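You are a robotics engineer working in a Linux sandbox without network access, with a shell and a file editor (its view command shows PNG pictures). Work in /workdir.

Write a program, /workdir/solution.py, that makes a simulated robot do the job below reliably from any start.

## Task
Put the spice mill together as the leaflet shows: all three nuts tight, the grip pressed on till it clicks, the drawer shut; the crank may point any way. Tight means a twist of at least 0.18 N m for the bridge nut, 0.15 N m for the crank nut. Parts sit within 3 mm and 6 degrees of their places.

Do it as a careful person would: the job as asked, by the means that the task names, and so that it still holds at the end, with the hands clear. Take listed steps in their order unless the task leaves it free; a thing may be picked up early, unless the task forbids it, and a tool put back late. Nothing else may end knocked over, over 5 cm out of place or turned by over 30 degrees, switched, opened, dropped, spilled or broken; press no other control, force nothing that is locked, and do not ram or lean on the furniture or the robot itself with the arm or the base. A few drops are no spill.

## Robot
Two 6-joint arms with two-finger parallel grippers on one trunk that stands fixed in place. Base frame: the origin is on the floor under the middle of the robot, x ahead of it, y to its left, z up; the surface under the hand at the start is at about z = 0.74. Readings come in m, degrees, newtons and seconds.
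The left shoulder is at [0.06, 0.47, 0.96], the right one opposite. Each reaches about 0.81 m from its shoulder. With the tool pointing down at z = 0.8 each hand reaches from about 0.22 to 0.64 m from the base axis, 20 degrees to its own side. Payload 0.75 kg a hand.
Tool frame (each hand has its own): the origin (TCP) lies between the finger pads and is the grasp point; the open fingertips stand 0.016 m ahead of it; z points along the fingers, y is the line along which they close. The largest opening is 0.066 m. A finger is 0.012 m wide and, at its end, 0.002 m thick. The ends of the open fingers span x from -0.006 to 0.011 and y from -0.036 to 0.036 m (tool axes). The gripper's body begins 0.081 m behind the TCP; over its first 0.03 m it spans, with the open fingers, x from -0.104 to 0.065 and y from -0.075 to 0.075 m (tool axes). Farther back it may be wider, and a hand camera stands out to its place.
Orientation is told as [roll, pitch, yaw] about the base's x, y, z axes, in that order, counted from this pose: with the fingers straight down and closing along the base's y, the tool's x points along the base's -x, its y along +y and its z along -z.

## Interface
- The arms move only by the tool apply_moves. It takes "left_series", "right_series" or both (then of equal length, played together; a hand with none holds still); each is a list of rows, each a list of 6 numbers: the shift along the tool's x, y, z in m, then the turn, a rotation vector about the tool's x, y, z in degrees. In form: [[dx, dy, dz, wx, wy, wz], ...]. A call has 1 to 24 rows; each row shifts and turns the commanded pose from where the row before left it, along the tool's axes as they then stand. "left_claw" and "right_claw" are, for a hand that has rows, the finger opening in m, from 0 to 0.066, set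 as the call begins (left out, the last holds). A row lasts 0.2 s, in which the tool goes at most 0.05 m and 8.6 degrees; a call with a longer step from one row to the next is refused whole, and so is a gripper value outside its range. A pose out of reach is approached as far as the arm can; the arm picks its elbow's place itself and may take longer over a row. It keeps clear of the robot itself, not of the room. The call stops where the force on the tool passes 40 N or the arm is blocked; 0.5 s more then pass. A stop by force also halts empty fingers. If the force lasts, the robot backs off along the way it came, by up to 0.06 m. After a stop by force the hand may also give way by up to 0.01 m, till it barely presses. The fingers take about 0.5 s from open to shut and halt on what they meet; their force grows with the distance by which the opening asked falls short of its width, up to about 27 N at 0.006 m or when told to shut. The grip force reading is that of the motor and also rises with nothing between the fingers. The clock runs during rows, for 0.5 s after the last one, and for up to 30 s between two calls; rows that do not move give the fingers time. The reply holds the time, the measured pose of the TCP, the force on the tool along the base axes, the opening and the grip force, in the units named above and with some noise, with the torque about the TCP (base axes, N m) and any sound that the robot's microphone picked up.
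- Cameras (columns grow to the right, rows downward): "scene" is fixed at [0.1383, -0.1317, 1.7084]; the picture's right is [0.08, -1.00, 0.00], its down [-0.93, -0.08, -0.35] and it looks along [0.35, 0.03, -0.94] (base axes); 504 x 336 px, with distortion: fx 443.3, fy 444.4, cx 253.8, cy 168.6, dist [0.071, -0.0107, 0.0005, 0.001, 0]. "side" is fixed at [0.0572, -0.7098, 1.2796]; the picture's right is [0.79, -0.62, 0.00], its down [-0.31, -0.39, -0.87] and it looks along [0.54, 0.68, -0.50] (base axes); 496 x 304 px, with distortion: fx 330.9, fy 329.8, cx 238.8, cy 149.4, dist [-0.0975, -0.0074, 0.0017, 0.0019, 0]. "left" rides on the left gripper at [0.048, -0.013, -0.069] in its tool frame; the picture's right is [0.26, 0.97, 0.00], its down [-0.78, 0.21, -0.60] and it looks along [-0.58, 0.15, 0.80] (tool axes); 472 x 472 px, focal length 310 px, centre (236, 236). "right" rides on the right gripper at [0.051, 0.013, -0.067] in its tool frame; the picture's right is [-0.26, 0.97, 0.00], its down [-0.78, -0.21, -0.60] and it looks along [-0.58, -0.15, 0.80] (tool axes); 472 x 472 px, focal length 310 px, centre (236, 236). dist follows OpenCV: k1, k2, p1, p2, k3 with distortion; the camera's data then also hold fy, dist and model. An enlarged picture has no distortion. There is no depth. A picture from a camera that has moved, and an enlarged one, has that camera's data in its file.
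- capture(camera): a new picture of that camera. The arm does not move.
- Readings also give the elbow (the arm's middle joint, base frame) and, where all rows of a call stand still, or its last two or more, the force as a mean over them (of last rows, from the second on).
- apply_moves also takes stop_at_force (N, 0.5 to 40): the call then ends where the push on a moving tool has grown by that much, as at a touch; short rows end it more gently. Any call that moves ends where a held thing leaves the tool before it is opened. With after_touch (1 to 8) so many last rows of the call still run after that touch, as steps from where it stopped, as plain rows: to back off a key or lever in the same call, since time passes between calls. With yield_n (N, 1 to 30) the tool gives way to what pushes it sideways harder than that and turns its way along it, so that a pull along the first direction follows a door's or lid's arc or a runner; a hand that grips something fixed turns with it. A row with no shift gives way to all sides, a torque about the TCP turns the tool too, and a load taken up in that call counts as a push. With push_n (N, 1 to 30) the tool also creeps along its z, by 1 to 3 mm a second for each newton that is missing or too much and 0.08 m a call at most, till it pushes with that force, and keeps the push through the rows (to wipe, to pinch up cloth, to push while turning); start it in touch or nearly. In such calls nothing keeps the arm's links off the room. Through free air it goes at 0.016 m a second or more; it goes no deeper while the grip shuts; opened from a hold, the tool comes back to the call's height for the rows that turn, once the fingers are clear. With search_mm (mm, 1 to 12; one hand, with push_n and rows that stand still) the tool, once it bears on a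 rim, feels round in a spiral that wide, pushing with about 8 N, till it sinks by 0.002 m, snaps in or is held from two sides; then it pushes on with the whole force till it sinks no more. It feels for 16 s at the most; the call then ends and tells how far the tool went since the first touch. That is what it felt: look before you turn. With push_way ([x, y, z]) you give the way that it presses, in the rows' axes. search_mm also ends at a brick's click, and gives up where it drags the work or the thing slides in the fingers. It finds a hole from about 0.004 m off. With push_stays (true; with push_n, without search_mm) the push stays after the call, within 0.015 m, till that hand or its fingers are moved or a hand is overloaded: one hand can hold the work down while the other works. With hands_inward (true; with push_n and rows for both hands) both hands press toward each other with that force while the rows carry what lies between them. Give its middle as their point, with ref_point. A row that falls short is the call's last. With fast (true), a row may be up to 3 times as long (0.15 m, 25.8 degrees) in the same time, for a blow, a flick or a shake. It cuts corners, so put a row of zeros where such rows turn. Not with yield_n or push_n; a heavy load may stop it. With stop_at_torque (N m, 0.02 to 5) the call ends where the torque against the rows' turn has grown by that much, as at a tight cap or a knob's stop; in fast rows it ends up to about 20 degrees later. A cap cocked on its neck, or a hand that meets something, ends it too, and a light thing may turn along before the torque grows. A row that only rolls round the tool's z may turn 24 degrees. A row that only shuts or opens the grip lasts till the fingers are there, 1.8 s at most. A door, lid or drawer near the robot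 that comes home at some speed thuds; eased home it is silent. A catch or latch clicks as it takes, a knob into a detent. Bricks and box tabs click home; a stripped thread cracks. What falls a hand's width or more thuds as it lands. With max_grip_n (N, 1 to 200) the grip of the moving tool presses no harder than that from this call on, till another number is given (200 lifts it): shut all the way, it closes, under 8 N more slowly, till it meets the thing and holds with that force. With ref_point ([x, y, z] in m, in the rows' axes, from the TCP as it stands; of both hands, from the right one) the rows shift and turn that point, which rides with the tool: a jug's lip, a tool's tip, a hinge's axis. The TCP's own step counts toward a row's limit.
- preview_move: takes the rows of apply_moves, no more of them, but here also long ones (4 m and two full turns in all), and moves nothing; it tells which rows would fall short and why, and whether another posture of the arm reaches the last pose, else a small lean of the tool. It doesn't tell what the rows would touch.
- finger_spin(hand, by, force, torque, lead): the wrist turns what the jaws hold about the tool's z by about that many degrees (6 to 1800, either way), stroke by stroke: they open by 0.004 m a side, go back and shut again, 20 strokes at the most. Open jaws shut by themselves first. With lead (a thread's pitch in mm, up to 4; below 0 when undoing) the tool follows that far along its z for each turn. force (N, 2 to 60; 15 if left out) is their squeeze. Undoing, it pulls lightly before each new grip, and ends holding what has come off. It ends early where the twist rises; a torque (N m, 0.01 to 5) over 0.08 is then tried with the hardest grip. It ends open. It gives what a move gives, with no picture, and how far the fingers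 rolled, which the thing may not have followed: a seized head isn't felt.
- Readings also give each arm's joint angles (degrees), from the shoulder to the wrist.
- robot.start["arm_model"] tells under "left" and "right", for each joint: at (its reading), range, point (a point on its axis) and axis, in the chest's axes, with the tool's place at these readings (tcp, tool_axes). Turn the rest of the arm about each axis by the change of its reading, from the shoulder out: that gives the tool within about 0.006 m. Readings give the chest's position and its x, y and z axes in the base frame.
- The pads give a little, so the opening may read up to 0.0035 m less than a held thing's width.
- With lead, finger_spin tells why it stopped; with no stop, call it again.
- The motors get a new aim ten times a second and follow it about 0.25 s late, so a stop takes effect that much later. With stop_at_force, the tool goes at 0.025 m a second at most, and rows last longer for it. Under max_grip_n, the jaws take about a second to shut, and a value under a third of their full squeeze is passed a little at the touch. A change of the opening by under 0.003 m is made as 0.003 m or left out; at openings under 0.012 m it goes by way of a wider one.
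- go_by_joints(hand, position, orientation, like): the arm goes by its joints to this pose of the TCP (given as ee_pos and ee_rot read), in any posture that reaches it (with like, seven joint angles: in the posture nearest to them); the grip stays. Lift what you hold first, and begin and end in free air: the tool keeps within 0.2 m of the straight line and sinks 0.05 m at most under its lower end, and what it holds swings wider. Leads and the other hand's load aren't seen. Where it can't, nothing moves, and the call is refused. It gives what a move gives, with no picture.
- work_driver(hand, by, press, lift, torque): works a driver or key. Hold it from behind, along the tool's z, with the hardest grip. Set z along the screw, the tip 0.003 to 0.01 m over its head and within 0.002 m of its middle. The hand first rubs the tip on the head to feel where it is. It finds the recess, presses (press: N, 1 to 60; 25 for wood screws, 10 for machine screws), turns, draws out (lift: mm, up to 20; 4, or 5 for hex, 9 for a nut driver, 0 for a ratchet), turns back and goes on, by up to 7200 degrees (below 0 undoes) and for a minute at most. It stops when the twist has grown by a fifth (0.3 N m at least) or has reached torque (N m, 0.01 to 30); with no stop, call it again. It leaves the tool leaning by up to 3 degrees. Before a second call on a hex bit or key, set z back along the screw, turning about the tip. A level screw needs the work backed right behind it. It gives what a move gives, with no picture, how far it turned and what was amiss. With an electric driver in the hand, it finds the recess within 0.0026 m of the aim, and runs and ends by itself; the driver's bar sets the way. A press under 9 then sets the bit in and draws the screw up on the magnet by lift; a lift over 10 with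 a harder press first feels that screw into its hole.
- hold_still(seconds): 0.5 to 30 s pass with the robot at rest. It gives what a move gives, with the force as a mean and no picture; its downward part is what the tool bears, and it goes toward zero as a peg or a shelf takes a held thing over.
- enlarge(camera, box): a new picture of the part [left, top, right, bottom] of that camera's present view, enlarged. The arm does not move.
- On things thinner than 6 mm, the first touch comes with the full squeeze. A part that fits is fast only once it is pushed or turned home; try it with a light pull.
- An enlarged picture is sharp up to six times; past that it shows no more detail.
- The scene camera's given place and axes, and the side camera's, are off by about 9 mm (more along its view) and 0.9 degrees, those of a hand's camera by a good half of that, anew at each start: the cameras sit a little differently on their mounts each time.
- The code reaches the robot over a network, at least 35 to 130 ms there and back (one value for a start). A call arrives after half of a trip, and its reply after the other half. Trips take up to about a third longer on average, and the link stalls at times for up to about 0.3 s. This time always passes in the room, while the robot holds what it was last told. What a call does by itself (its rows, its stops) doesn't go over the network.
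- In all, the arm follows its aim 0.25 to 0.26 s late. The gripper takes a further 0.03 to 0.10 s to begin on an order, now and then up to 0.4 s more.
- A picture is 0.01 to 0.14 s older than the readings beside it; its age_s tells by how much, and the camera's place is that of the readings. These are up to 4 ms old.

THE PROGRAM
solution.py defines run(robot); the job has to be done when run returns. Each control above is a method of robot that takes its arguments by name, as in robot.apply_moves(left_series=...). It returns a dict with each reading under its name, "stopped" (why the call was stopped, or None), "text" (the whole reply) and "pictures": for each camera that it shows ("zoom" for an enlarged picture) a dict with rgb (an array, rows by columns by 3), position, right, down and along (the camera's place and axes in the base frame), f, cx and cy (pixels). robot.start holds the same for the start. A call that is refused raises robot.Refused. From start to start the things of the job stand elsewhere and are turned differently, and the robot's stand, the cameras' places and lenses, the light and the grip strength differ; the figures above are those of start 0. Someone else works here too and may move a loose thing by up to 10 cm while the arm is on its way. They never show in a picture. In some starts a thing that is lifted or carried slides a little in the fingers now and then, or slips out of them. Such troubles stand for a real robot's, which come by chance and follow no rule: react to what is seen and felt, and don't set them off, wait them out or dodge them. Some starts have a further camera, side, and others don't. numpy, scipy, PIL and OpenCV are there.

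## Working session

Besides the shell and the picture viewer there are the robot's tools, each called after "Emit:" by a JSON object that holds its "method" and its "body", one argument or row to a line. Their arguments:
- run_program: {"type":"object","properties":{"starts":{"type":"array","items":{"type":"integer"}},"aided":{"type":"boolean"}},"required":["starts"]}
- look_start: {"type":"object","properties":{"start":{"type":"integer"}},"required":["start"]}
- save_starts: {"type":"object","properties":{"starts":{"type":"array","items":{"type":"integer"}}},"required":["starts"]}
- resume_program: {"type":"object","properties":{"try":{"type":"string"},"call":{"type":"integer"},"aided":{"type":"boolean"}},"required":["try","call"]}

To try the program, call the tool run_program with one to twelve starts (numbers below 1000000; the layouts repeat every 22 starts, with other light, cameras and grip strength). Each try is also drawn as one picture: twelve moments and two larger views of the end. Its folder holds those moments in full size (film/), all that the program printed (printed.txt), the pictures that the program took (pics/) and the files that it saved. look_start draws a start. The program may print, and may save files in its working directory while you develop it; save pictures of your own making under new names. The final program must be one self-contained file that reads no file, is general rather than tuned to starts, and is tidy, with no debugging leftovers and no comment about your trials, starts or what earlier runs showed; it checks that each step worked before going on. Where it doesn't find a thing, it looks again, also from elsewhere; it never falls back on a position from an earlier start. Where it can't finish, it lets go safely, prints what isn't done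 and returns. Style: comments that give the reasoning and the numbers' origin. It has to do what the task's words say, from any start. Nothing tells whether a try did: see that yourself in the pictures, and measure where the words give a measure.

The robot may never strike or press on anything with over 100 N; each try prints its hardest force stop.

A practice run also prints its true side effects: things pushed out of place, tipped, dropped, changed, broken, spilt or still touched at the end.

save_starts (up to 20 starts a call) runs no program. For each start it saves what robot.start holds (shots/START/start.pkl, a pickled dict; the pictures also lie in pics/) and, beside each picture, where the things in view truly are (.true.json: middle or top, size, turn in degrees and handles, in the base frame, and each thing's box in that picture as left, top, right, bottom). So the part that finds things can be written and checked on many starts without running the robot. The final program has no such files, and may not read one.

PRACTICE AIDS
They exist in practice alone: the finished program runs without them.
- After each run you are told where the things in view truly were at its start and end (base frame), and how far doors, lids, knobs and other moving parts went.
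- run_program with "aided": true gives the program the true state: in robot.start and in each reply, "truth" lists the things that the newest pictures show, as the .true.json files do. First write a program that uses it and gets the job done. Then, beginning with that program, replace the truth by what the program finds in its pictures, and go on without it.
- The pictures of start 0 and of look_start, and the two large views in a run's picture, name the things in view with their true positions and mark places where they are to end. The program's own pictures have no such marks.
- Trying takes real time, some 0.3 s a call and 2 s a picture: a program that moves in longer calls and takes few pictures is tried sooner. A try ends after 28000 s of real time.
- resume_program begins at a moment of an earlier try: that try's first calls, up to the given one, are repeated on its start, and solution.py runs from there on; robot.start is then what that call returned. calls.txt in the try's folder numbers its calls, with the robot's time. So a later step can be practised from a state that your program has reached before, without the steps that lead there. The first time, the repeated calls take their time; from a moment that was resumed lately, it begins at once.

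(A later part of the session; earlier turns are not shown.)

Emit:
{"method": "run_program", "body": {
  "starts": [136,21,137,145,158,159,153,150]
}}

```text
start 136: the program ran to its end; ended at 2842 s after 1792 calls; force stops 0; side effects: none; picture: runs/056_start136/film.png
truly, at the start (base frame, m): spice drawer middle [0.524, -0.171, 0.756], turned 22.0 degrees; burr spindle middle [0.697, 0.129, 0.805], turned -90.0 degrees; ring burr middle [0.487, 0.367, 0.753], turned -27.0 degrees; copper hopper middle [0.543, 0.259, 0.757], turned -71.0 degrees; mill bridge middle [0.638, -0.199, 0.747], turned -85.0 degrees; mill crank middle [0.469, 0.136, 0.752], turned 64.0 degrees; bridge nut middle [0.492, -0.322, 0.748], turned 177.0 degrees; bridge nut middle [0.559, -0.314, 0.748], turned 114.0 degrees; crank nut middle [0.44, -0.237, 0.749], turned 49.0 degrees; crank grip middle [0.397, -0.133, 0.752], turned 170.0 degrees; spindle block middle [0.697, 0.129, 0.749], turned -90.0 degrees
truly, at the end (base frame, m): spice drawer middle [0.571, -0.02, 0.764], turned -90.0 degrees; burr spindle middle [0.587, -0.02, 0.846], turned 117.0 degrees; ring burr middle [0.586, -0.02, 0.811], turned -80.0 degrees; copper hopper middle [0.586, -0.02, 0.831], turned -165.0 degrees; mill bridge middle [0.586, -0.019, 0.855], turned -90.0 degrees; mill crank middle [0.569, 0.009, 0.896], turned 121.0 degrees; bridge nut middle [0.587, -0.068, 0.87], turned -71.0 degrees; bridge nut middle [0.587, 0.028, 0.87], turned 150.0 degrees; crank nut middle [0.587, -0.02, 0.905], turned 128.0 degrees; crank grip middle [0.55, 0.04, 0.911], turned -91.0 degrees; drip dish middle [0.387, 0.54, 0.748], turned -90.0 degrees; tank lid middle [0.372, 0.72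, 0.753], turned -90.0 degrees; steel infuser middle [0.497, 0.51, 0.763], turned -90.0 degrees; small oak shelf middle [0.489, 0.66, 0.747], turned -90.0 degrees
  0.    47.88]
   see 1734 grip 0.98 n170 d [ 1.68 -0.53  1.07  0.04  0.01 -0.04]
   see 1736 grip 0.97 n234 d [ 0.1  -0.23  1.3   0.05  0.2  -0.07]
before [ 0.25  0.72  0.1   0.08 -0.07 -0.14]
width 24.9 [-0.03  0.21 -0.11 -0.09  0.17 -0.41]
   see 1747 grip 0.98 n210 d [ 0.19 -0.26 -0.3   0.6  -0.06 -0.27]
   see 1747 grip 0.98 n210 d [ 0.19 -0.26 -0.29  0.61 -0.08 -0.27]
    sink [-0.32  1.89  0.46 -0.29  0.26  0.15] 0 [-3.  -3.2  0.1]
   see 1753 mill 0.00 n0 d [0. 0. 0. 0. 0. 0.]
   see 1753 crank 0.84 n116 d [-0.67  0.42  0.22  0.03 -0.07  0.39]
   see 1754 grip 0.96 n211 d [-0.05  0.07 -0.03  0.06  0.3   0.54]
   see 1754 grip 0.96 n211 d [-0.05  0.07 -0.03  0.06  0.31  0.54]
    sink [ 2.22 -0.03  1.14 -0.41  0.44 -0.21] 0 [1.3 1.1 0.9]
    sink [ 0.03 -0.37  5.31  0.14  0.34  0.03] 3.5 [-0.8 -0.1 -1.6]
    sink [0.93 0.18 6.48 0.54 0.04 0.14] 7.7 [ 3.8  2.9 -0.3]
    sink [ 0.93  0.28  6.57  0.5  -0.01  0.16] 10.8 [ 0.3 -0.4 -0.5]
    sink [ 0.72 -0.31  4.57  0.5  -0.01  0.17] 0 [ 1.2  1.4 -0.4]
    sink [ 1.22 -0.09  5.06  0.66 -0.13  0.17] 3.5 [1.2 1.6 0.4]
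    sink [ 1.24 -0.72  4.28  0.5  -0.02 -0.14] 5.7 [-0.5 -0.7  0.9]
    sink [ 1.13 -0.42  2.69  0.46  0.09 -0.16] 0 [-2.2 -1.7  1.1]
    sink [1.22 0.11 2.38 0.66 0.02 0.02] 2.7 [-0.5 -0.2  1.2]
    sink [ 0.93  0.3   2.07  0.62 -0.03  0.04] 5.4 [-1.7 -1.2  3.4]
    sink [ 0.44  2.01  1.16  0.74 -0.19  0.17] 7.5 [-0.5 -0.7  3.8]
  LEFT grip 15.5 1.2 [ 0.44  2.01  1.16  0.74 -0.19  0.17]
   see 1772 grip 0.95 n213 d [-0.   -0.02  0.    0.12 -0.35  1.45]
   see 1772 grip 0.95 n213 d [-0.   -0.02  0.    0.12 -0.35  1.44]
  FOLLOWED [ 1.07  2.37  1.04  0.92 -0.52  1.63]
    press [-0.49 -0.89 -6.   -0.46  0.26 -0.82] [-1.6 -0.6  6. ] 
    press [-0.24 -0.97 -6.   -0.21  0.3  -0.65] [-1.5 -1.   8.2] 
    press [-0.55 -1.06 -6.   -0.27  0.31 -0.38] [-1.1 -0.5 10.6] 
    press [-0.82 -1.21 -6.   -0.38  0.34 -0.05] [ 0.3  0.2 12.7] 
    press [-0.99 -1.26 -6.   -0.4   0.47  0.02] [ 0.1  0.9 14.8] 
   ! 1778 {'heard': 'snap'}
    press [-1.04 -1.31 -6.   -0.43  0.51  0.07] [ 1.9  3.5 17.8] snap
   see 1786 mill 0.76 n16 d [-0.53 -0.2  -0.65 -0.02  0.01  0.02]
   see 1786 grip 0.23 n46 d [-1.18  1.63 -2.4   0.52  0.32  0.  ]
   see 1787 mill 0.77 n19 d [-0.57 -0.08 -1.02 -0.08 -0.    0.02]
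   see 1787 grip 0.97 n53 d [-16.79  -7.26   1.62  -1.63   1.87   0.  ]
  SEATED grip 0.97 53 [-16.79  -7.26   1.62  -1.63   1.87   0.  ]
CHECKPOINT 12 call 1788 t 2831.9 wall 3962
END t 2842.2 calls 1792 wall 3968

start 21: the program ran to its end; ended at 1593 s after 1107 calls; force stops 0; side effects: none; picture: runs/056_start21/film.png
truly, at the start (base frame, m): spice drawer middle [0.277, 0.267, 0.756], turned 142.0 degrees; burr spindle middle [0.399, 0.307, 0.805], turned -84.0 degrees; ring burr middle [0.49, 0.378, 0.753], turned 170.0 degrees; copper hopper middle [0.278, 0.412, 0.757], turned 142.0 degrees; mill bridge middle [0.526, 0.2, 0.747], turned -105.0 degrees; mill crank middle [0.334, -0.07, 0.752], turned 32.0 degrees; bridge nut middle [0.428, -0.003, 0.748], turned 105.0 degrees; bridge nut middle [0.307, 0.077, 0.748], turned -45.0 degrees; crank nut middle [0.251, 0.054, 0.749], turned 144.0 degrees; crank grip middle [0.334, -0.156, 0.752], turned -147.0 degrees; spindle block middle [0.399, 0.307, 0.749], turned -84.0 degrees; drip nozzle middle [0.471, 0.66, 0.768], turned -90.0 degrees; steel infuser middle [0.347, 0.66, 0.763], turned -90.0 degrees; water tank middle [0.477, 0.74, 0.791], turned -90.0 degrees; drip dish middle [0.237, 0.69, 0.748], turned -90.0 degrees; glassware block middle [0.477, 0.74, 0.754], turned -90.0 degrees
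truly, at the end (base frame, m): spice drawer middle [0.421, 0.13, 0.764], turned -90.0 degrees; burr spindle middle [0.437, 0.13, 0.845], turned 141.0 degrees; ring burr middle [0.437, 0.13, 0.811], turned 125.0 degrees; copper hopper middle [0.437, 0.131, 0.831], turned 119.0 degrees; mill bridge middle [0.437, 0.13, 0.855], turned -89.0 degrees; mill crank middle [0.408, 0.113, 0.896], turned -150.0 degrees; bridge nut middle [0.437, 0.082, 0.87], turned -22.0 degrees; bridge nut middle [0.437, 0.178, 0.87], turned -55.0 degrees; crank nut middle [0.437, 0.13, 0.905], turned 152.0 degrees; crank grip middle [0.377, 0.095, 0.911], turned -81.0 degrees; cacao vial middle [0.427, -0.57, 0.784], turned -69.0 degrees; steel infuser middle [0.347, 0.66, 0.763], turned -90.0 degrees; drip nozzle middle [0.471, 0.66, 0.768], turned -90.0 degrees; drip dish middle [0.237, 0.69, 0.748], turned -90.0 degrees; chilli vial middle [0.527, -0.56, 0.784], turned -100.0 degrees; water tank middle [0.477, 0.74, 0.791], turned -90.0 degrees
 crank 0.65 n91 d [ 0.61 -0.04  0.15  0.   -0.53 -1.4 ]
  CRANK 0.65 [   0.61   -0.04  144.15    0.73   -0.15 -157.39]
PLAN grip right 0.3 0.0 [-5.79  0.   29.39] 40 [-64.62 -26.91 153.7    0.     0.    62.6 ]
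   see 1051 grip 0.99 n167 d [ 0.85 -0.63  1.46 -0.09 -0.08 -0.2 ]
   see 1053 grip 0.98 n223 d [-0.1   0.21  1.14 -0.19  0.03 -0.02]
before [-0.86  0.12 -1.47 -0.05  0.16  0.1 ]
width 25.2 [-0.22  0.78 -1.46  0.15  0.01 -0.18]
   see 1068 grip 0.99 n217 d [ 0.15  0.8   0.34 -0.46  0.41 -0.55]
   see 1068 grip 0.99 n217 d [ 0.15  0.8   0.34 -0.44  0.39 -0.54]
    sink [-0.92  0.45  5.31  0.11  0.17  0.1 ] 0 [-0.8  0.4  0.3]
    sink [-0.78  0.44 -0.79 -0.2   0.22  0.02] 0 [0.  0.4 1.5]
   see 1075 mill 0.80 n66 d [ 0.6  -0.63 -0.51 -0.03  0.27  0.1 ]
   see 1075 crank 0.77 n135 d [-0.35  0.1   0.21  0.03 -0.05 -0.49]
   see 1076 grip 0.95 n188 d [-0.84  0.24 -3.14  0.99  1.92 -1.27]
   see 1076 grip 0.95 n188 d [-0.84  0.24 -3.14  0.99  1.92 -1.29]
    sink [-0.09 -0.24 16.06 -0.35  0.05  0.15] 0 [-0.2  0.2  0.9]
    sink [-0.37  0.62 13.56  0.2   0.06  0.1 ] 0 [-1.   0.2  2.1]
    sink [-0.93  0.01 10.86  0.23  0.13  0.04] 0 [-0.1  0.5  0.9]
    sink [-0.58  0.79  8.56  0.32  0.09  0.03] 0 [0.1 1.2 1.2]
    sink [-0.32  0.19  3.14 -0.07  0.26 -0.47] 0 [-1.4 -2.4  0.5]
    sink [-0.29  0.38  3.04  0.03  0.21 -0.38] 2.9 [0.8 1.2 1.3]
    sink [-0.67  1.37  2.22  0.08  0.11 -0.45] 5.1 [0.1 0.1 1.4]
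    sink [-2.06  2.64  1.41  0.42 -0.13 -0.14] 7.3 [ 0.4 -0.3  7.3]
  LEFT grip 15.5 1.4 [-2.06  2.64  1.41  0.42 -0.13 -0.14]
   see 1089 grip 0.96 n214 d [-0.    0.01 -0.01 -0.01  0.04 -0.51]
   see 1089 grip 0.96 n214 d [-0.    0.01 -0.01 -0.01  0.05 -0.53]
  FOLLOWED [-2.6   3.05  1.27  0.42 -0.12 -0.58]
    press [ 1.35 -1.42 -6.   -0.21  0.06  0.29] [-1.9 -3.9  8. ] 
    press [ 1.15 -1.54 -6.   -0.2   0.09  0.01] [-2.5 -0.3 11.9] 
    press [ 1.4  -2.37 -6.   -0.51  0.13  0.01] [-3.   0.2 14.2] 
    press [ 1.61 -2.66 -6.   -0.62  0.26 -0.06] [-2.4 -1.3 17.2] 
   ! 1094 {'heard': 'snap'}
    press [ 1.6  -2.6  -6.   -0.65  0.32 -0.08] [-3.7 -1.9 16.9] snap
   see 1101 mill 0.71 n160 d [ 0.4   0.23 -0.59  0.1  -0.13  0.03]
   see 1101 grip 0.08 n48 d [-0.06  0.18 -0.11  0.1  -0.05 -0.  ]
   see 1102 mill 0.71 n157 d [ 0.4   0.1  -0.54  0.11 -0.05  0.07]
   see 1102 grip 1.00 n53 d [ 2.84 -8.99  2.2  -0.4   0.47  0.  ]
  SEATED grip 1.0 53 [ 2.83 -8.99  2.22 -0.4   0.47 -0.  ]
CHECKPOINT 12 call 1103 t 1584.6 wall 2350
END t 1593.3 calls 1107 wall 2358

start 137: the program ran to its end; ended at 1890 s after 1288 calls; force stops 0; side effects: none; picture: runs/056_start137/film.png
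truly, at the start (base frame, m): spice drawer middle [0.363, -0.047, 0.756], turned 73.0 degrees; burr spindle middle [0.61, 0.135, 0.805], turned -99.0 degrees; ring burr middle [0.327, 0.341, 0.753], turned -42.0 degrees; copper hopper middle [0.419, 0.289, 0.757], turned -82.0 degrees; mill bridge middle [0.51, -0.169, 0.747], turned 174.0 degrees; mill crank middle [0.38, 0.051, 0.752], turned -176.0 degrees; bridge nut middle [0.363, 0.127, 0.748], turned -114.0 degrees; bridge nut middle [0.512, -0.246, 0.748], turned -138.0 degrees; crank nut middle [0.404, -0.247, 0.749], turned -25.0 degrees; crank grip middle [0.697, -0.163, 0.752], turned -153.0 degrees; spindle block middle [0.61, 0.135, 0.749], turned -99.0 degrees
truly, at the end (base frame, m): spice drawer middle [0.521, 0.03, 0.764], turned -90.0 degrees; burr spindle middle [0.537, 0.03, 0.846], turned 20.0 degrees; ring burr middle [0.537, 0.03, 0.811], turned 134.0 degrees; copper hopper middle [0.537, 0.029, 0.831], turned -141.0 degrees; mill bridge middle [0.536, 0.03, 0.855], turned -90.0 degrees; mill crank middle [0.517, 0.057, 0.896], turned 127.0 degrees; bridge nut middle [0.537, 0.078, 0.87], turned -76.0 degrees; bridge nut middle [0.537, -0.018, 0.87], turned -68.0 degrees; crank nut middle [0.537, 0.03, 0.905], turned 162.0 degrees; crank grip middle [0.495, 0.085, 0.91], turned -113.0 degrees; drip dish middle [0.337, 0.59, 0.748], turned -90.0 degrees; steel infuser middle [0.447, 0.56, 0.763], turned -90.0 degrees; cacao vial middle [0.527, -0.67, 0.784], turned -69.0 degrees; small oak shelf middle [0.439, 0.71, 0.747], turned -90.0 degrees; tank lid middle [0.322, 0.77, 0.753], turned -90.0 degrees
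   sink [-0.88  0.68  1.84  0.15 -0.16  0.11] 2.3 [ 2.7  2.8 -0.1]
    sink [-1.01  0.59  1.74  0.05 -0.12  0.12] 5.2 [1.7 2.8 0.3]
    sink [-1.72  0.94  1.59  0.04  0.09  0.25] 8.1 [-0.3  0.4 -1.7]
    sink [-0.76  0.47  1.6   0.21 -0.05  0.25] 11.1 [2.4 3.5 1.2]
    sink [-0.67  0.08  1.22  0.12 -0.02  0.36] 13.7 [-0.7 -1.8 -0.6]
    sink [-0.35  0.26  1.59  0.16 -0.18  0.3 ] 17.1 [2.1 2.6 2. ]
    sink [ 0.44 -0.83  0.7  -0.07 -0.14 -0.16] 19.2 [-1.8 -3.  -0.7]
   see 1255 mill 0.00 n0 d [0. 0. 0. 0. 0. 0.]
   see 1255 crank 0.91 n76 d [ 2.23 -0.18  0.3  -0.03 -0.04  1.38]
   see 1256 grip 0.89 n220 d [-0.05 -0.07  0.01 -0.23  0.18 -0.69]
   see 1256 grip 0.89 n220 d [-0.05 -0.07  0.01 -0.24  0.18 -0.7 ]
    sink [-1.48  1.24  4.77 -0.05  0.4   0.24] 0 [-1.8 -2.3  0.4]
    sink [0.18 0.63 3.6  0.02 0.02 0.03] 0 [-0.5 -1.6  0. ]
    sink [ 0.01 -0.22 -0.45 -0.23 -0.03 -0.15] 0 [0.4 0.9 1.2]
    sink [-1.09  0.06 17.33 -0.19  0.01  0.29] 0 [-1.4 -1.4 -0.4]
    sink [-0.1  -0.95 13.65 -0.29  0.33  0.08] 0 [-1.2 -1.6  0.9]
    sink [ 0.97  1.08 11.37  0.31 -0.05  0.16] 0 [0.3 1.6 0.4]
    sink [ 2.03  0.64  9.76  0.24 -0.15 -0.4 ] 0 [0.4 0.  0.5]
    sink [ 2.26  0.82  8.36  0.24 -0.15 -0.41] 0 [1.4 0.8 0. ]
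    sink [ 2.33  0.77  4.06  0.14 -0.12 -0.43] 0 [0.6 0.4 1.6]
    sink [ 2.86  1.27  2.46  0.39 -0.29 -0.45] 0 [-0.1  0.   1.7]
    sink [ 1.83  2.26  1.56  0.35 -0.42 -0.22] 2.1 [-3.2 -2.   4.2]
    sink [ 2.18  2.63  1.46  0.39 -0.65 -0.06] 5.0 [-2.9 -3.3  4.7]
    sink [ 2.2   2.73  1.38  0.39 -0.66  0.04] 7.9 [-2.3 -3.2  6. ]
  LEFT grip 15.5 1.4 [ 2.2   2.73  1.38  0.39 -0.66  0.04]
   see 1270 grip 0.92 n220 d [-0.08 -0.1   0.01 -0.14  0.08 -0.37]
   see 1270 grip 0.93 n219 d [-0.08 -0.11  0.01 -0.14  0.13 -1.22]
  FOLLOWED [ 2.83  3.52  1.64  0.26 -0.56 -0.34]
    press [-1.26 -1.7  -6.   -0.13  0.28  0.17] [-0.4  1.4  8.4] 
    press [-1.09 -1.48 -6.   -0.32  0.23 -0.02] [ 2.8  3.8 12.5] 
    press [-1.2  -1.48 -6.   -0.52  0.24  0.08] [ 0.1  0.7 13.2] 
   ! 1274 {'heard': 'snap'}
    press [-0.97 -1.45 -6.   -0.47  0.21  0.22] [ 2.   3.6 15.6] snap
   see 1282 mill 0.89 n21 d [ 0.86 -0.55 -0.13 -0.03  0.03 -0.07]
   see 1282 grip 0.46 n48 d [-0.03 -0.36 -1.07  0.19  0.03  0.  ]
   see 1283 mill 0.93 n21 d [ 1.   -0.54  0.04 -0.03  0.01 -0.06]
   see 1283 grip 0.96 n55 d [-2.41 -3.74  1.58 -1.14  0.59 -0.  ]
  SEATED grip 0.96 55 [-2.41 -3.74  1.58 -1.14  0.59 -0.  ]
CHECKPOINT 12 call 1284 t 1881.6 wall 2648
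END t 1890.3 calls 1288 wall 2654

start 145: the program ran to its end; ended at 1761 s after 1170 calls; force stops 0; side effects: none; picture: runs/056_start145/film.png
truly, at the start (base frame, m): spice drawer middle [0.341, -0.128, 0.756], turned -39.0 degrees; burr spindle middle [0.629, 0.074, 0.805], turned -82.0 degrees; ring burr middle [0.509, 0.185, 0.753], turned 153.0 degrees; copper hopper middle [0.471, 0.302, 0.757], turned -138.0 degrees; mill bridge middle [0.413, 0.011, 0.747], turned 78.0 degrees; mill crank middle [0.617, -0.451, 0.752], turned 64.0 degrees; bridge nut middle [0.509, -0.229, 0.748], turned 111.0 degrees; bridge nut middle [0.45, -0.436, 0.748], turned 89.0 degrees; crank nut middle [0.583, -0.296, 0.749], turned -42.0 degrees; crank grip middle [0.471, -0.295, 0.752], turned 136.0 degrees; spindle block middle [0.629, 0.074, 0.749], turned -82.0 degrees; steel infuser middle [0.447, 0.41, 0.763], turned -90.0 degrees; drip dish middle [0.337, 0.44, 0.748], turned -90.0 degrees
truly, at the end (base frame, m): spice drawer middle [0.521, -0.121, 0.764], turned -90.0 degrees; burr spindle middle [0.537, -0.12, 0.846], turned -144.0 degrees; ring burr middle [0.537, -0.12, 0.811], turned 136.0 degrees; copper hopper middle [0.536, -0.12, 0.831], turned 91.0 degrees; mill bridge middle [0.537, -0.12, 0.855], turned 90.0 degrees; mill crank middle [0.507, -0.104, 0.896], turned 152.0 degrees; bridge nut middle [0.537, -0.072, 0.87], turned 145.0 degrees; bridge nut middle [0.537, -0.168, 0.87], turned 167.0 degrees; crank nut middle [0.537, -0.12, 0.905], turned -54.0 degrees; crank grip middle [0.475, -0.087, 0.91], turned -143.0 degrees; tank lid middle [0.322, 0.62, 0.753], turned -90.0 degrees; drip dish middle [0.337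, 0.44, 0.748], turned -90.0 degrees; small oak shelf middle [0.439, 0.56, 0.747], turned -90.0 degrees; steel infuser middle [0.447, 0.41, 0.763], turned -90.0 degrees; water tank middle [0.577, 0.49, 0.791], turned -90.0 degrees; amber brewing glass middle [0.577, 0.57, 0.781], turned -90.0 degrees
 -0.69]
  CRANK 0.94 [ -0.16  -0.   144.75  -1.81  -0.12 147.3 ]
PLAN grip right 0.3 0.2 [-5.79  0.   29.39] 40 [-58.91  37.81 153.7    0.     0.    27.3 ]
   see 1120 grip 0.99 n164 d [-0.67 -1.66 -0.48  0.18 -0.01 -0.03]
   see 1122 grip 0.98 n220 d [ 0.02  0.43 -0.53  0.33 -0.02  0.05]
before [-0.55  0.3  -1.1  -0.02  0.2  -0.16]
width 25.0 [-1.08 -0.49 -1.49  0.11  0.06  0.13]
   see 1135 grip 0.99 n213 d [-0.95 -0.42  0.2   0.16  0.36 -0.39]
   see 1135 grip 0.99 n213 d [-0.95 -0.42  0.2   0.16  0.4  -0.41]
    sink [-0.66  1.68  5.87  0.31 -0.02  0.61] 0 [0.3 1.  1.3]
    sink [ 0.32 -0.64  0.55  0.04  0.03 -0.26] 0 [0.2 0.3 1.8]
   see 1141 mill 0.71 n41 d [-0.6  -0.17  0.61  0.05 -0.07 -0.02]
   see 1141 crank 0.85 n150 d [-0.17  0.07  0.5  -0.03 -0.13 -0.  ]
   see 1142 grip 0.95 n210 d [ 0.07  0.05 -0.01  0.02  0.09  0.56]
   see 1142 grip 0.95 n210 d [ 0.07  0.05 -0.01  0.02  0.09  0.58]
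    sink [ 1.44 -1.17  2.45 -0.07 -0.08 -0.04] 0 [0.4 0.6 1.2]
    sink [ 0.5   0.46 -0.74 -0.07 -0.08 -0.03] 0 [0.  0.5 1. ]
    sink [-0.59  0.07 14.25  0.    0.3  -0.12] 0 [-0.4 -0.7  0.9]
    sink [-0.15  1.14 12.24  0.19 -0.05 -0.1 ] 0 [ 0.  -0.7  1.5]
    sink [-0.49  0.87 10.12  0.31 -0.1  -0.02] 0 [0.  0.1 1.4]
    sink [-0.24  1.01  6.81  0.36 -0.18  0.  ] 0 [0.3 0.2 1.1]
    sink [-0.46  1.12  3.61  0.25 -0.13  0.05] 0 [0.2 0.8 0.5]
    sink [-0.02  2.35  1.88  0.48 -0.23  0.19] 0 [-0.2  0.8  3. ]
    sink [ 0.05  2.99  1.47  0.69 -0.46  0.17] 2.0 [-0.4  0.5  3. ]
    sink [ 0.24  3.5   1.16  0.67 -0.58  0.31] 4.7 [-1.   0.8  5.4]
  LEFT grip 15.5 1.2 [ 0.24  3.5   1.16  0.67 -0.58  0.31]
   see 1154 grip 0.92 n210 d [-0.11 -0.06  0.   -0.11  0.23  0.26]
   see 1154 grip 0.92 n210 d [-0.11 -0.06  0.   -0.11  0.24  0.26]
  FOLLOWED [ 0.26  3.5   1.25  0.56 -0.36  0.58]
    press [-0.05 -1.59 -6.   -0.28  0.18 -0.29] [-1.9 -0.3  9.3] 
    press [-0.21 -2.27 -6.   -0.26  0.46 -0.42] [-1.1  0.1 13.7] 
    press [-0.39 -2.39 -6.   -0.54  0.43 -0.35] [-2.   0.6 15.6] 
   ! 1158 {'heard': 'snap'}
    press [-0.49 -2.5  -6.   -0.57  0.48 -0.2 ] [-2.8  1.1 18.7] snap
   see 1165 mill 0.71 n77 d [ 0.08 -0.09  0.09  0.03 -0.02  0.06]
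   see 1165 grip 0.47 n45 d [ 0.79 -1.76 -1.69  0.5   0.04  0.  ]
   see 1166 mill 0.73 n72 d [-0.1  -0.17  0.08  0.17 -0.01  0.03]
   see 1166 grip 0.96 n50 d [-3.56 -4.43  1.44  0.03 -0.5  -0.  ]
  SEATED grip 0.96 50 [-3.56 -4.42  1.46  0.03 -0.5   0.  ]
CHECKPOINT 12 call 1167 t 1754.5 wall 2495
END t 1761.4 calls 1170 wall 2501

start 158: the program ran to its end; ended at 2102 s after 1373 calls; force stops 0; side effects: none; picture: runs/056_start158/film.png
truly, at the start (base frame, m): spice drawer middle [0.524, -0.171, 0.756], turned 22.0 degrees; burr spindle middle [0.697, 0.129, 0.805], turned -90.0 degrees; ring burr middle [0.487, 0.367, 0.753], turned -27.0 degrees; copper hopper middle [0.543, 0.259, 0.757], turned -71.0 degrees; mill bridge middle [0.638, -0.199, 0.747], turned -85.0 degrees; mill crank middle [0.469, 0.136, 0.752], turned 64.0 degrees; bridge nut middle [0.492, -0.322, 0.748], turned 177.0 degrees; bridge nut middle [0.559, -0.314, 0.748], turned 114.0 degrees; crank nut middle [0.44, -0.237, 0.749], turned 49.0 degrees; crank grip middle [0.397, -0.133, 0.752], turned 170.0 degrees; spindle block middle [0.697, 0.129, 0.749], turned -90.0 degrees
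truly, at the end (base frame, m): spice drawer middle [0.571, -0.02, 0.764], turned -90.0 degrees; burr spindle middle [0.587, -0.019, 0.846], turned 121.0 degrees; ring burr middle [0.587, -0.02, 0.811], turned 25.0 degrees; copper hopper middle [0.587, -0.021, 0.831], turned -169.0 degrees; mill bridge middle [0.586, -0.02, 0.855], turned -90.0 degrees; mill crank middle [0.572, 0.011, 0.896], turned 115.0 degrees; bridge nut middle [0.587, -0.068, 0.87], turned -60.0 degrees; bridge nut middle [0.587, 0.028, 0.87], turned 149.0 degrees; crank nut middle [0.586, -0.019, 0.905], turned -93.0 degrees; crank grip middle [0.557, 0.044, 0.91], turned -95.0 degrees; drip dish middle [0.387, 0.54, 0.748], turned -90.0 degrees; tank lid middle [0.372, 0.72, 0.753], turned -90.0 degrees; steel infuser middle [0.497, 0.51, 0.763], turned -90.0 degrees; small oak shelf middle [0.489, 0.66, 0.747], turned -90.0 degrees
    0.     0.    48.41]
   see 1313 grip 0.99 n165 d [ 2.09 -0.8   0.8  -0.03  0.08  0.04]
   see 1315 grip 0.98 n221 d [ 0.06 -0.15  0.9   0.23 -0.14 -0.01]
before [-1.35 -1.37 -0.81 -0.4   0.29 -0.09]
width 25.1 [-1.04 -1.57 -0.91 -0.4   0.29 -0.09]
   see 1330 grip 0.99 n209 d [-1.2  -0.48  0.9   0.87  0.07 -0.05]
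   see 1330 grip 0.99 n208 d [-1.2  -0.48  0.9   1.06 -0.75  0.15]
    sink [ 0.92  0.33  2.89 -0.21 -0.28  0.11] 0 [-2.3 -2.4  0.8]
    sink [ 0.19  0.4  -2.43 -0.64  0.49  0.08] 0 [-3.8 -3.5 -0.3]
   see 1337 mill 0.00 n0 d [0. 0. 0. 0. 0. 0.]
   see 1337 crank 0.81 n161 d [ 0.56  0.74 -0.45  0.02 -0.02  0.19]
   see 1338 grip 0.95 n209 d [-0.03  0.05 -0.03  0.07  0.15  0.91]
   see 1338 grip 0.95 n209 d [-0.03  0.05 -0.03  0.07  0.15  0.91]
    sink [ 1.22 -0.44  1.44 -0.06  0.38 -0.36] 0 [0.4 0.7 0.4]
    sink [ 0.63  0.65  0.43 -0.16  0.08 -0.05] 0 [0.8 1.4 0.8]
    sink [ 0.53 -1.98 16.43 -0.6  -0.35  0.17] 3.8 [-1.  -1.1  0.9]
    sink [ 0.52 -1.47 15.23 -0.46 -0.15 -0.02] 0 [-2.1 -2.8  0.9]
    sink [ 1.02 -0.85 10.85 -0.35 -0.01 -0.18] 0 [-0.3  0.   1.4]
    sink [ 1.18 -0.92  7.96 -0.32  0.2  -0.03] 0 [-0.5 -0.3  0.7]
    sink [ 2.08 -0.59  6.54 -0.15  0.08 -0.03] 0 [-0.1  0.8  0.8]
    sink [ 1.56 -0.88  3.15 -0.08  0.18 -0.07] 0 [-1.6 -1.1  1. ]
    sink [ 1.87 -0.36  2.92  0.09 -0.1  -0.02] 2.8 [0.3 1.4 1.4]
    sink [ 1.88  0.26  2.61  0.25 -0.22 -0.02] 5.5 [-0.8 -0.4  2.8]
    sink [ 1.19  0.73  1.93  0.05 -0.15 -0.  ] 7.8 [-2.7 -3.2  4.2]
    sink [ 1.69  1.04  1.72  0.09 -0.25  0.02] 10.6 [-2.4 -2.1  6.4]
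  LEFT grip 15.5 1.7 [ 1.69  1.04  1.72  0.09 -0.25  0.02]
   see 1357 grip 0.96 n209 d [-0.03 -0.03 -0.   -0.01 -0.02  0.2 ]
   see 1357 grip 0.96 n209 d [-0.03 -0.03 -0.   -0.01 -0.02  0.2 ]
  FOLLOWED [ 2.01  1.07  1.54  0.09 -0.25  0.2 ]
    press [-0.95 -0.5  -6.   -0.05  0.13 -0.1 ] [-2.  -0.9  8.3] 
    press [-1.29 -0.66 -6.   -0.1   0.22 -0.02] [ 0.3  0.8 11.6] 
    press [-1.74 -0.84 -6.   -0.32  0.35 -0.06] [ 1.9  1.8 13.3] 
   ! 1361 {'heard': 'snap'}
    press [-1.49 -0.84 -6.   -0.28  0.32 -0.06] [ 0.1  0.3 14.8] snap
   see 1368 mill 0.79 n47 d [ 0.05 -0.05 -0.57 -0.38 -0.13  0.07]
   see 1368 grip 0.27 n44 d [-1.23  1.73 -0.23  0.34  0.37  0.  ]
   see 1369 mill 0.78 n48 d [ 0.29  0.09 -0.96 -0.37 -0.11  0.06]
   see 1369 grip 0.94 n49 d [-9.83 -3.71  0.98 -0.54 -0.5   0.  ]
  SEATED grip 0.94 49 [-9.83 -3.71  0.98 -0.54 -0.5   0.  ]
CHECKPOINT 12 call 1370 t 2094.2 wall 3030
END t 2101.9 calls 1373 wall 3036

start 159: the program ran to its end; ended at 1832 s after 1202 calls; force stops 0; side effects: none; picture: runs/056_start159/film.png
truly, at the start (base frame, m): spice drawer middle [0.363, -0.047, 0.756], turned 73.0 degrees; burr spindle middle [0.61, 0.135, 0.805], turned -99.0 degrees; ring burr middle [0.327, 0.341, 0.753], turned -42.0 degrees; copper hopper middle [0.419, 0.289, 0.757], turned -82.0 degrees; mill bridge middle [0.51, -0.169, 0.747], turned 174.0 degrees; mill crank middle [0.38, 0.051, 0.752], turned -176.0 degrees; bridge nut middle [0.363, 0.127, 0.748], turned -114.0 degrees; bridge nut middle [0.512, -0.246, 0.748], turned -138.0 degrees; crank nut middle [0.404, -0.247, 0.749], turned -25.0 degrees; crank grip middle [0.697, -0.163, 0.752], turned -153.0 degrees
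truly, at the end (base frame, m): spice drawer middle [0.521, 0.029, 0.764], turned -90.0 degrees; burr spindle middle [0.537, 0.03, 0.846], turned 52.0 degrees; ring burr middle [0.537, 0.03, 0.811], turned 139.0 degrees; copper hopper middle [0.536, 0.029, 0.831], turned -133.0 degrees; mill bridge middle [0.536, 0.03, 0.855], turned -90.0 degrees; mill crank middle [0.51, 0.052, 0.896], turned 139.0 degrees; bridge nut middle [0.537, -0.018, 0.87], turned -100.0 degrees; bridge nut middle [0.537, 0.078, 0.87], turned -69.0 degrees; crank nut middle [0.536, 0.03, 0.905], turned -145.0 degrees; crank grip middle [0.483, 0.076, 0.91], turned -148.0 degrees; drip dish middle [0.337, 0.59, 0.748], turned -90.0 degrees; steel infuser middle [0.447, 0.56, 0.763], turned -90.0 degrees; cacao vial middle [0.527, -0.67, 0.784], turned -69.0 degrees; small oak shelf middle [0.439, 0.71, 0.747], turned -90.0 degrees; tank lid middle [0.322, 0.77, 0.753], turned -90.0 degrees
.23  0.11 -0.49 -0.31] 0 [ 0.4 -0.1  0.6]
    sink [ 1.85 -0.67 14.64 -0.04 -0.24  0.05] 0 [-0.6 -2.1  7.4]
  LEFT grip 15.5 14.6 [ 1.85 -0.67 14.64 -0.04 -0.24  0.05]
   see 1162 mill 0.00 n0 d [0. 0. 0. 0. 0. 0.]
   see 1162 crank 0.86 n140 d [ 0.83  0.17 -0.17  0.03 -0.08  3.11]
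   see 1163 grip 0.96 n212 d [-0.02 -0.   -0.   -0.    0.1   1.87]
   see 1163 grip 0.96 n212 d [-0.02 -0.   -0.   -0.    0.1   1.86]
    sink [ 1.58  2.47  6.38  0.25 -0.06 -0.2 ] 2.5 [ 3.7  4.5 -0.9]
    sink [ 0.55  1.48  4.13  0.15  0.31 -0.19] 0 [ 2.8  4.2 -1.5]
    sink [-1.14  0.56  0.98 -0.43  0.29  0.31] 0 [ 2.   4.4 -0.7]
    sink [ 0.61 -2.28 17.79 -0.26  0.26 -0.35] 0 [-0.5 -0.6 -0.4]
    sink [ 1.32 -0.29 20.12  0.47 -0.31 -0.08] 5.3 [ 0.4  1.6 -0.4]
    sink [ 1.79  0.47 21.29  0.77 -0.58 -0.08] 9.5 [0.9 2.  0.4]
    sink [ 1.66  0.28 20.77  0.68 -0.52 -0.17] 12.0 [-0.9 -1.5 -0.3]
    sink [ 1.14  0.21 20.12  0.41 -0.42  0.06] 14.3 [ 0.4  0.8 -0.7]
    sink [ 1.37  0.47 20.08  0.53 -0.57 -0.03] 17.3 [-1.3 -1.1  1.2]
    sink [ 1.47  0.16 19.18  0.6  -0.46 -0.18] 19.4 [-0.3 -0.5  0.6]
    sink [ 0.15  0.59 14.11  0.24 -0.08 -0.12] 0 [-1.8 -3.  -0.3]
    sink [ 0.02  1.15 13.25  0.12 -0.31  0.26] 2.1 [-1.  -0.3  1.2]
    sink [-0.65  0.59  7.89 -0.4   0.17  0.23] 0 [-1.3 -2.   0.4]
    sink [ 0.13  0.92  6.98 -0.18 -0.05  0.23] 2.1 [0.1 1.2 1.2]
    sink [-0.58  0.53  3.32 -0.48  0.22  0.3 ] 0 [-1.5 -1.8 -0.2]
    sink [-0.8   0.32  1.71 -0.54  0.33  0.18] 0 [-1.  -0.2  2.4]
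    sink [-0.13  0.87  1.79 -0.36  0.06  0.21] 2.3 [-0.4 -0.3  2.6]
    sink [-0.08  1.54  1.67 -0.23 -0.1   0.22] 5.2 [-0.3  0.3  3.3]
    sink [-0.04  1.61  1.49 -0.32 -0.28  0.48] 8.0 [-0.8 -1.1  5.9]
  LEFT grip 15.5 1.5 [-0.04  1.61  1.49 -0.32 -0.28  0.48]
   see 1186 grip 0.96 n213 d [-0.05 -0.03 -0.   -0.09  0.14  0.78]
   see 1186 grip 0.96 n213 d [-0.05 -0.03 -0.   -0.09  0.15  0.78]
  FOLLOWED [-0.59  1.53  1.78 -0.3  -0.19  1.21]
    press [ 0.29 -0.79 -6.    0.15  0.1  -0.6 ] [-1.2 -0.5  8.5] 
    press [-0.6  -1.42 -6.   -0.16  0.23 -0.48] [ 0.3 -1.4 11.1] 
    press [-0.82 -1.62 -6.   -0.44  0.37 -0.15] [ 0.7  2.6 13.8] 
   ! 1190 {'heard': 'snap'}
    press [-0.77 -1.62 -6.   -0.44  0.37 -0.15] [-0.1  0.1 15.9] snap
   see 1197 mill 0.76 n42 d [ 1.21 -0.47 -0.31 -0.18 -0.02 -0.02]
   see 1197 grip 0.54 n47 d [-0.16  0.01 -1.47 -0.23 -0.46 -0.  ]
  SEATED grip 0.54 47 [-0.16  0.01 -1.47 -0.23 -0.46 -0.  ]
CHECKPOINT 12 call 1198 t 1823.2 wall 2778
END t 1832.2 calls 1202 wall 2788

start 153: the program ran to its end; ended at 1613 s after 1098 calls; force stops 0; side effects: none; picture: runs/056_start153/film.png
truly, at the start (base frame, m): spice drawer middle [0.277, 0.267, 0.756], turned 142.0 degrees; burr spindle middle [0.399, 0.307, 0.805], turned -84.0 degrees; ring burr middle [0.49, 0.378, 0.753], turned 170.0 degrees; copper hopper middle [0.278, 0.412, 0.757], turned 142.0 degrees; mill bridge middle [0.526, 0.2, 0.747], turned -105.0 degrees; mill crank middle [0.334, -0.07, 0.752], turned 32.0 degrees; bridge nut middle [0.428, -0.003, 0.748], turned 105.0 degrees; bridge nut middle [0.306, 0.077, 0.748], turned -45.0 degrees; crank nut middle [0.251, 0.054, 0.749], turned 144.0 degrees; crank grip middle [0.334, -0.156, 0.752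], turned -147.0 degrees; spindle block middle [0.399, 0.307, 0.749], turned -84.0 degrees; drip nozzle middle [0.471, 0.66, 0.768], turned -90.0 degrees; steel infuser middle [0.347, 0.66, 0.763], turned -90.0 degrees
truly, at the end (base frame, m): spice drawer middle [0.421, 0.13, 0.764], turned -90.0 degrees; burr spindle middle [0.437, 0.13, 0.846], turned -114.0 degrees; ring burr middle [0.438, 0.13, 0.811], turned -147.0 degrees; copper hopper middle [0.439, 0.129, 0.831], turned 123.0 degrees; mill bridge middle [0.437, 0.13, 0.855], turned -90.0 degrees; mill crank middle [0.407, 0.117, 0.896], turned -157.0 degrees; bridge nut middle [0.437, 0.082, 0.87], turned -18.0 degrees; bridge nut middle [0.437, 0.178, 0.87], turned 24.0 degrees; crank nut middle [0.437, 0.13, 0.905], turned -132.0 degrees; crank grip middle [0.373, 0.102, 0.911], turned -91.0 degrees; cacao vial middle [0.427, -0.57, 0.784], turned -69.0 degrees; steel infuser middle [0.347, 0.66, 0.763], turned -90.0 degrees; drip nozzle middle [0.471, 0.66, 0.768], turned -90.0 degrees; drip dish middle [0.237, 0.69, 0.748], turned -90.0 degrees; chilli vial middle [0.527, -0.56, 0.784], turned -100.0 degrees; water tank middle [0.477, 0.74, 0.791], turned -90.0 degrees
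3 crank 0.77 n86 d [ 0.86 -0.06  0.93 -0.13 -2.02 -1.86]
  CRANK 0.77 [   0.86   -0.06  144.93    2.82   -0.68 -161.83]
PLAN grip right 0.3 0.1 [-5.79  0.   29.39] 40 [-66.51 -21.81 153.7    0.     0.    58.16]
   see 1046 grip 0.96 n171 d [ 0.51 -0.52  1.32  0.04 -0.15  0.33]
   see 1048 grip 0.96 n233 d [ 0.09  0.17  1.4   0.11 -0.08  0.02]
before [ 0.22  0.66 -0.95  0.35  0.26  0.14]
width 25.1 [ 1.    0.33 -1.68  0.29 -0.08  0.02]
   see 1061 grip 0.97 n225 d [ 0.98  0.42  0.2   0.88 -0.6   0.12]
   see 1061 grip 0.97 n225 d [ 0.98  0.42  0.2   0.91 -0.63  0.14]
    sink [-0.68  0.82  3.7   0.04 -0.06  0.06] 0 [0.1 1.5 0.3]
    sink [-1.35  0.3  -0.87 -0.09  0.1   0.1 ] 0 [-1.  -2.3 -0.4]
   see 1068 mill 0.73 n31 d [-0.59 -1.49 -2.11 -0.13 -0.03  0.05]
   see 1068 crank 0.82 n137 d [-0.86 -1.41 -0.25  0.01 -0.12 -0.59]
   see 1069 grip 0.92 n220 d [-0.04 -0.05  0.06 -0.16  0.17  0.39]
   see 1069 grip 0.92 n220 d [-0.04 -0.05  0.06 -0.16  0.17  0.4 ]
    sink [ 2.24 -0.41  0.11 -0.12  0.31 -0.04] 0 [1.  1.6 1.2]
    sink [-0.32  0.59 12.46  0.21 -0.1   0.16] 0 [1.5 2.4 0.4]
    sink [-0.47  0.26 10.96  0.26 -0.22  0.28] 0 [1.4 2.5 2.5]
    sink [-0.45  0.14  9.74  0.3  -0.34  0.2 ] 0 [0.5 0.9 0.6]
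    sink [ 0.    1.03 10.04  0.59 -0.43  0.25] 3.3 [-0.9  0.6  0.9]
    sink [-0.14  0.45  5.57  0.04 -0.18  0.2 ] 0 [ 0.1 -2.5  1. ]
    sink [-0.12  0.64  4.07  0.04 -0.18  0.2 ] 0 [-0.1  0.1  2. ]
    sink [ 0.13  1.13  1.88  0.16 -0.17  0.15] 0 [-0.2 -0.3  1.8]
    sink [-0.44  2.12  1.88  0.37 -0.21  0.2 ] 2.4 [ 0.7 -0.3  2.5]
    sink [-1.16  3.59  1.36  0.71 -0.43  0.28] 4.9 [-0.7 -0.2  4.2]
    sink [-1.16  3.7   1.26  0.71 -0.43  0.28] 7.8 [-0.4 -0.9  6.2]
  LEFT grip 15.5 1.3 [-1.16  3.7   1.26  0.71 -0.43  0.28]
   see 1082 grip 0.93 n223 d [-0.09 -0.11  0.01 -0.22  0.18 -0.11]
   see 1082 grip 0.93 n223 d [-0.09 -0.11  0.01 -0.22  0.18 -0.11]
  FOLLOWED [-1.38  4.21  1.96  0.48 -0.28  0.11]
    press [ 0.76 -1.98 -6.   -0.24  0.14 -0.06] [-1.7 -0.7  8.7] 
    press [ 0.6  -2.09 -6.   -0.33  0.18 -0.18] [-0.8  0.9 13.7] 
    press [ 0.66 -2.72 -6.   -0.56  0.37 -0.13] [-0.8  0.5 16.3] 
   ! 1086 {'heard': 'snap'}
    press [ 0.61 -2.32 -6.   -0.62  0.28 -0.13] [-1.5 -0.9 17.9] snap
   see 1093 mill 0.69 n150 d [ 0.08 -0.44 -0.41  0.25 -0.29  0.04]
   see 1093 grip 0.52 n50 d [ 3.86 -2.65  0.1   1.07  1.07  0.  ]
  SEATED grip 0.52 50 [ 3.86 -2.65  0.09  1.07  1.07 -0.01]
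CHECKPOINT 12 call 1094 t 1604.0 wall 2287
END t 1612.7 calls 1098 wall 2294

start 150: the program ran to its end; ended at 2142 s after 1411 calls; force stops 0; side effects: none; picture: runs/056_start150/film.png
truly, at the start (base frame, m): spice drawer middle [0.355, 0.111, 0.756], turned -99.0 degrees; burr spindle middle [0.502, 0.125, 0.805], turned -89.0 degrees; ring burr middle [0.386, 0.218, 0.753], turned 100.0 degrees; copper hopper middle [0.636, 0.3, 0.757], turned -142.0 degrees; mill bridge middle [0.497, -0.31, 0.747], turned 5.0 degrees; mill crank middle [0.45, -0.136, 0.752], turned 20.0 degrees; bridge nut middle [0.341, -0.347, 0.748], turned 18.0 degrees; bridge nut middle [0.362, -0.279, 0.748], turned -166.0 degrees; crank nut middle [0.357, -0.144, 0.749], turned -3.0 degrees; crank grip middle [0.462, 0.028, 0.752], turned -122.0 degrees; spindle block middle [0.502, 0.125, 0.749], turned -89.0 degrees
truly, at the end (base frame, m): spice drawer middle [0.571, -0.02, 0.764], turned -90.0 degrees; burr spindle middle [0.587, -0.019, 0.846], turned 179.0 degrees; ring burr middle [0.587, -0.021, 0.811], turned -41.0 degrees; copper hopper middle [0.587, -0.021, 0.831], turned 155.0 degrees; mill bridge middle [0.586, -0.019, 0.855], turned 90.0 degrees; mill crank middle [0.571, 0.012, 0.896], turned 115.0 degrees; bridge nut middle [0.587, -0.068, 0.87], turned -94.0 degrees; bridge nut middle [0.587, 0.028, 0.87], turned -30.0 degrees; crank nut middle [0.586, -0.018, 0.905], turned 24.0 degrees; crank grip middle [0.556, 0.045, 0.909], turned 99.0 degrees; drip dish middle [0.387, 0.54, 0.748], turned -90.0 degrees; tank lid middle [0.372, 0.72, 0.753], turned -90.0 degrees; steel infuser middle [0.497, 0.51, 0.763], turned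 -90.0 degrees; small oak shelf middle [0.489, 0.66, 0.747], turned -90.0 degrees
  144.     1.65   1.37 107.87]
PLAN grip left 0.0 0.5 [ 7.37  0.   27.66] 55 [-21.48  66.62 153.7    0.     0.   107.87]
   see 1351 grip 0.98 n155 d [-0.5   0.99  1.17 -0.06 -0.09  0.58]
   see 1353 grip 0.97 n208 d [ 0.1  -0.07  1.26 -0.11 -0.04 -0.04]
before [-1.39  0.24 -0.82  0.01  0.2  -0.21]
width 25.1 [-0.52 -0.27 -1.02 -0.16  0.1  -0.12]
   see 1374 grip 0.94 n209 d [ 0.22 -1.77  0.28 -0.36 -0.28 -0.13]
   see 1374 grip 0.94 n209 d [ 0.22 -1.77  0.28 -0.42 -0.18 -0.1 ]
    sink [-0.09 -0.63  3.72 -0.24  0.13  0.17] 0 [-0.2 -1.   0.7]
    sink [ 0.19  1.07 -1.53 -0.02  0.15  0.04] 0 [-0.5  0.8  0.7]
   see 1381 mill 0.55 n174 d [ 0.09  0.58 -0.6  -0.12  0.12  0.09]
   see 1381 crank 0.73 n61 d [-1.27 -0.18  0.19 -0.01 -0.01  0.06]
   see 1382 grip 0.93 n211 d [-0.01  0.08  0.11 -0.04  0.02 -0.52]
   see 1382 grip 0.94 n209 d [-0.    0.08  0.11 -0.04  0.   -0.57]
    sink [ 0.8   2.15 -3.15  0.24  0.17  0.06] 0 [ 1.3 -1.3  0.8]
    sink [ 0.26 -0.08 15.24 -0.23  0.    0.34] 2.2 [ 0.7 -0.6  0. ]
    sink [ 0.81  0.03 15.02 -0.47 -0.2   0.49] 5.0 [-0.2  1.5  1.9]
    sink [ 1.19  0.24 14.9  -0.63 -0.31  0.57] 7.8 [-1.3  1.2  3.6]
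    sink [ 0.03  0.13  8.07 -0.12  0.34  0.32] 0 [-1.7  1.7  1.1]
    sink [-0.4  -0.27  5.94 -0.07  0.24  0.08] 0 [-0.1  0.3  0.7]
    sink [-0.22 -0.37  3.   -0.08  0.3  -0.01] 0 [-0.6  1.4  1.4]
    sink [ 0.56  0.14  2.58 -0.27  0.24  0.18] 2.6 [-2.6  2.2  4.5]
    sink [ 2.15  0.75  2.09 -0.36  0.2   0.48] 5.1 [-1.9  3.5  7.6]
  LEFT grip 15.5 2.1 [ 2.15  0.75  2.09 -0.36  0.2   0.48]
   see 1393 grip 0.92 n204 d [-0.23  0.62  0.03  1.59  0.57 -0.21]
   see 1393 grip 0.92 n204 d [-0.23  0.62  0.03  1.59  0.57 -0.19]
  FOLLOWED [2.78 1.52 2.73 1.22 0.74 0.31]
    press [-1.56 -0.45 -6.   -0.61 -0.37 -0.15] [-0.5  3.6  8. ] 
    press [-2.22 -0.82 -6.   -0.09  0.   -0.21] [-0.3  5.2 11.8] 
    press [-3.08 -1.58 -6.    0.18  0.12 -0.39] [-0.1  4.7 12.6] 
    press [-3.2  -1.94 -6.    0.32  0.28 -0.5 ] [-1.7  5.6 15.5] 
   ! 1398 {'heard': 'snap'}
    press [-3.18 -2.04 -6.    0.32  0.42 -0.46] [-2.4  6.3 17.6] snap
   see 1406 mill 0.70 n171 d [ 0.21  0.07 -0.38  0.01  0.13  0.14]
   see 1406 grip 0.09 n37 d [ 0.02  0.14 -0.67 -0.02 -0.   -0.  ]
   see 1407 mill 0.70 n171 d [ 0.27  0.08 -0.42 -0.03  0.18  0.12]
   see 1407 grip 0.91 n45 d [-10.04  -0.33   1.44  -1.11  -1.01  -0.  ]
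  SEATED grip 0.91 45 [-10.05  -0.31   1.41  -1.11  -1.    -0.  ]
CHECKPOINT 12 call 1408 t 2133.7 wall 2979
END t 2141.7 calls 1411 wall 2985
```

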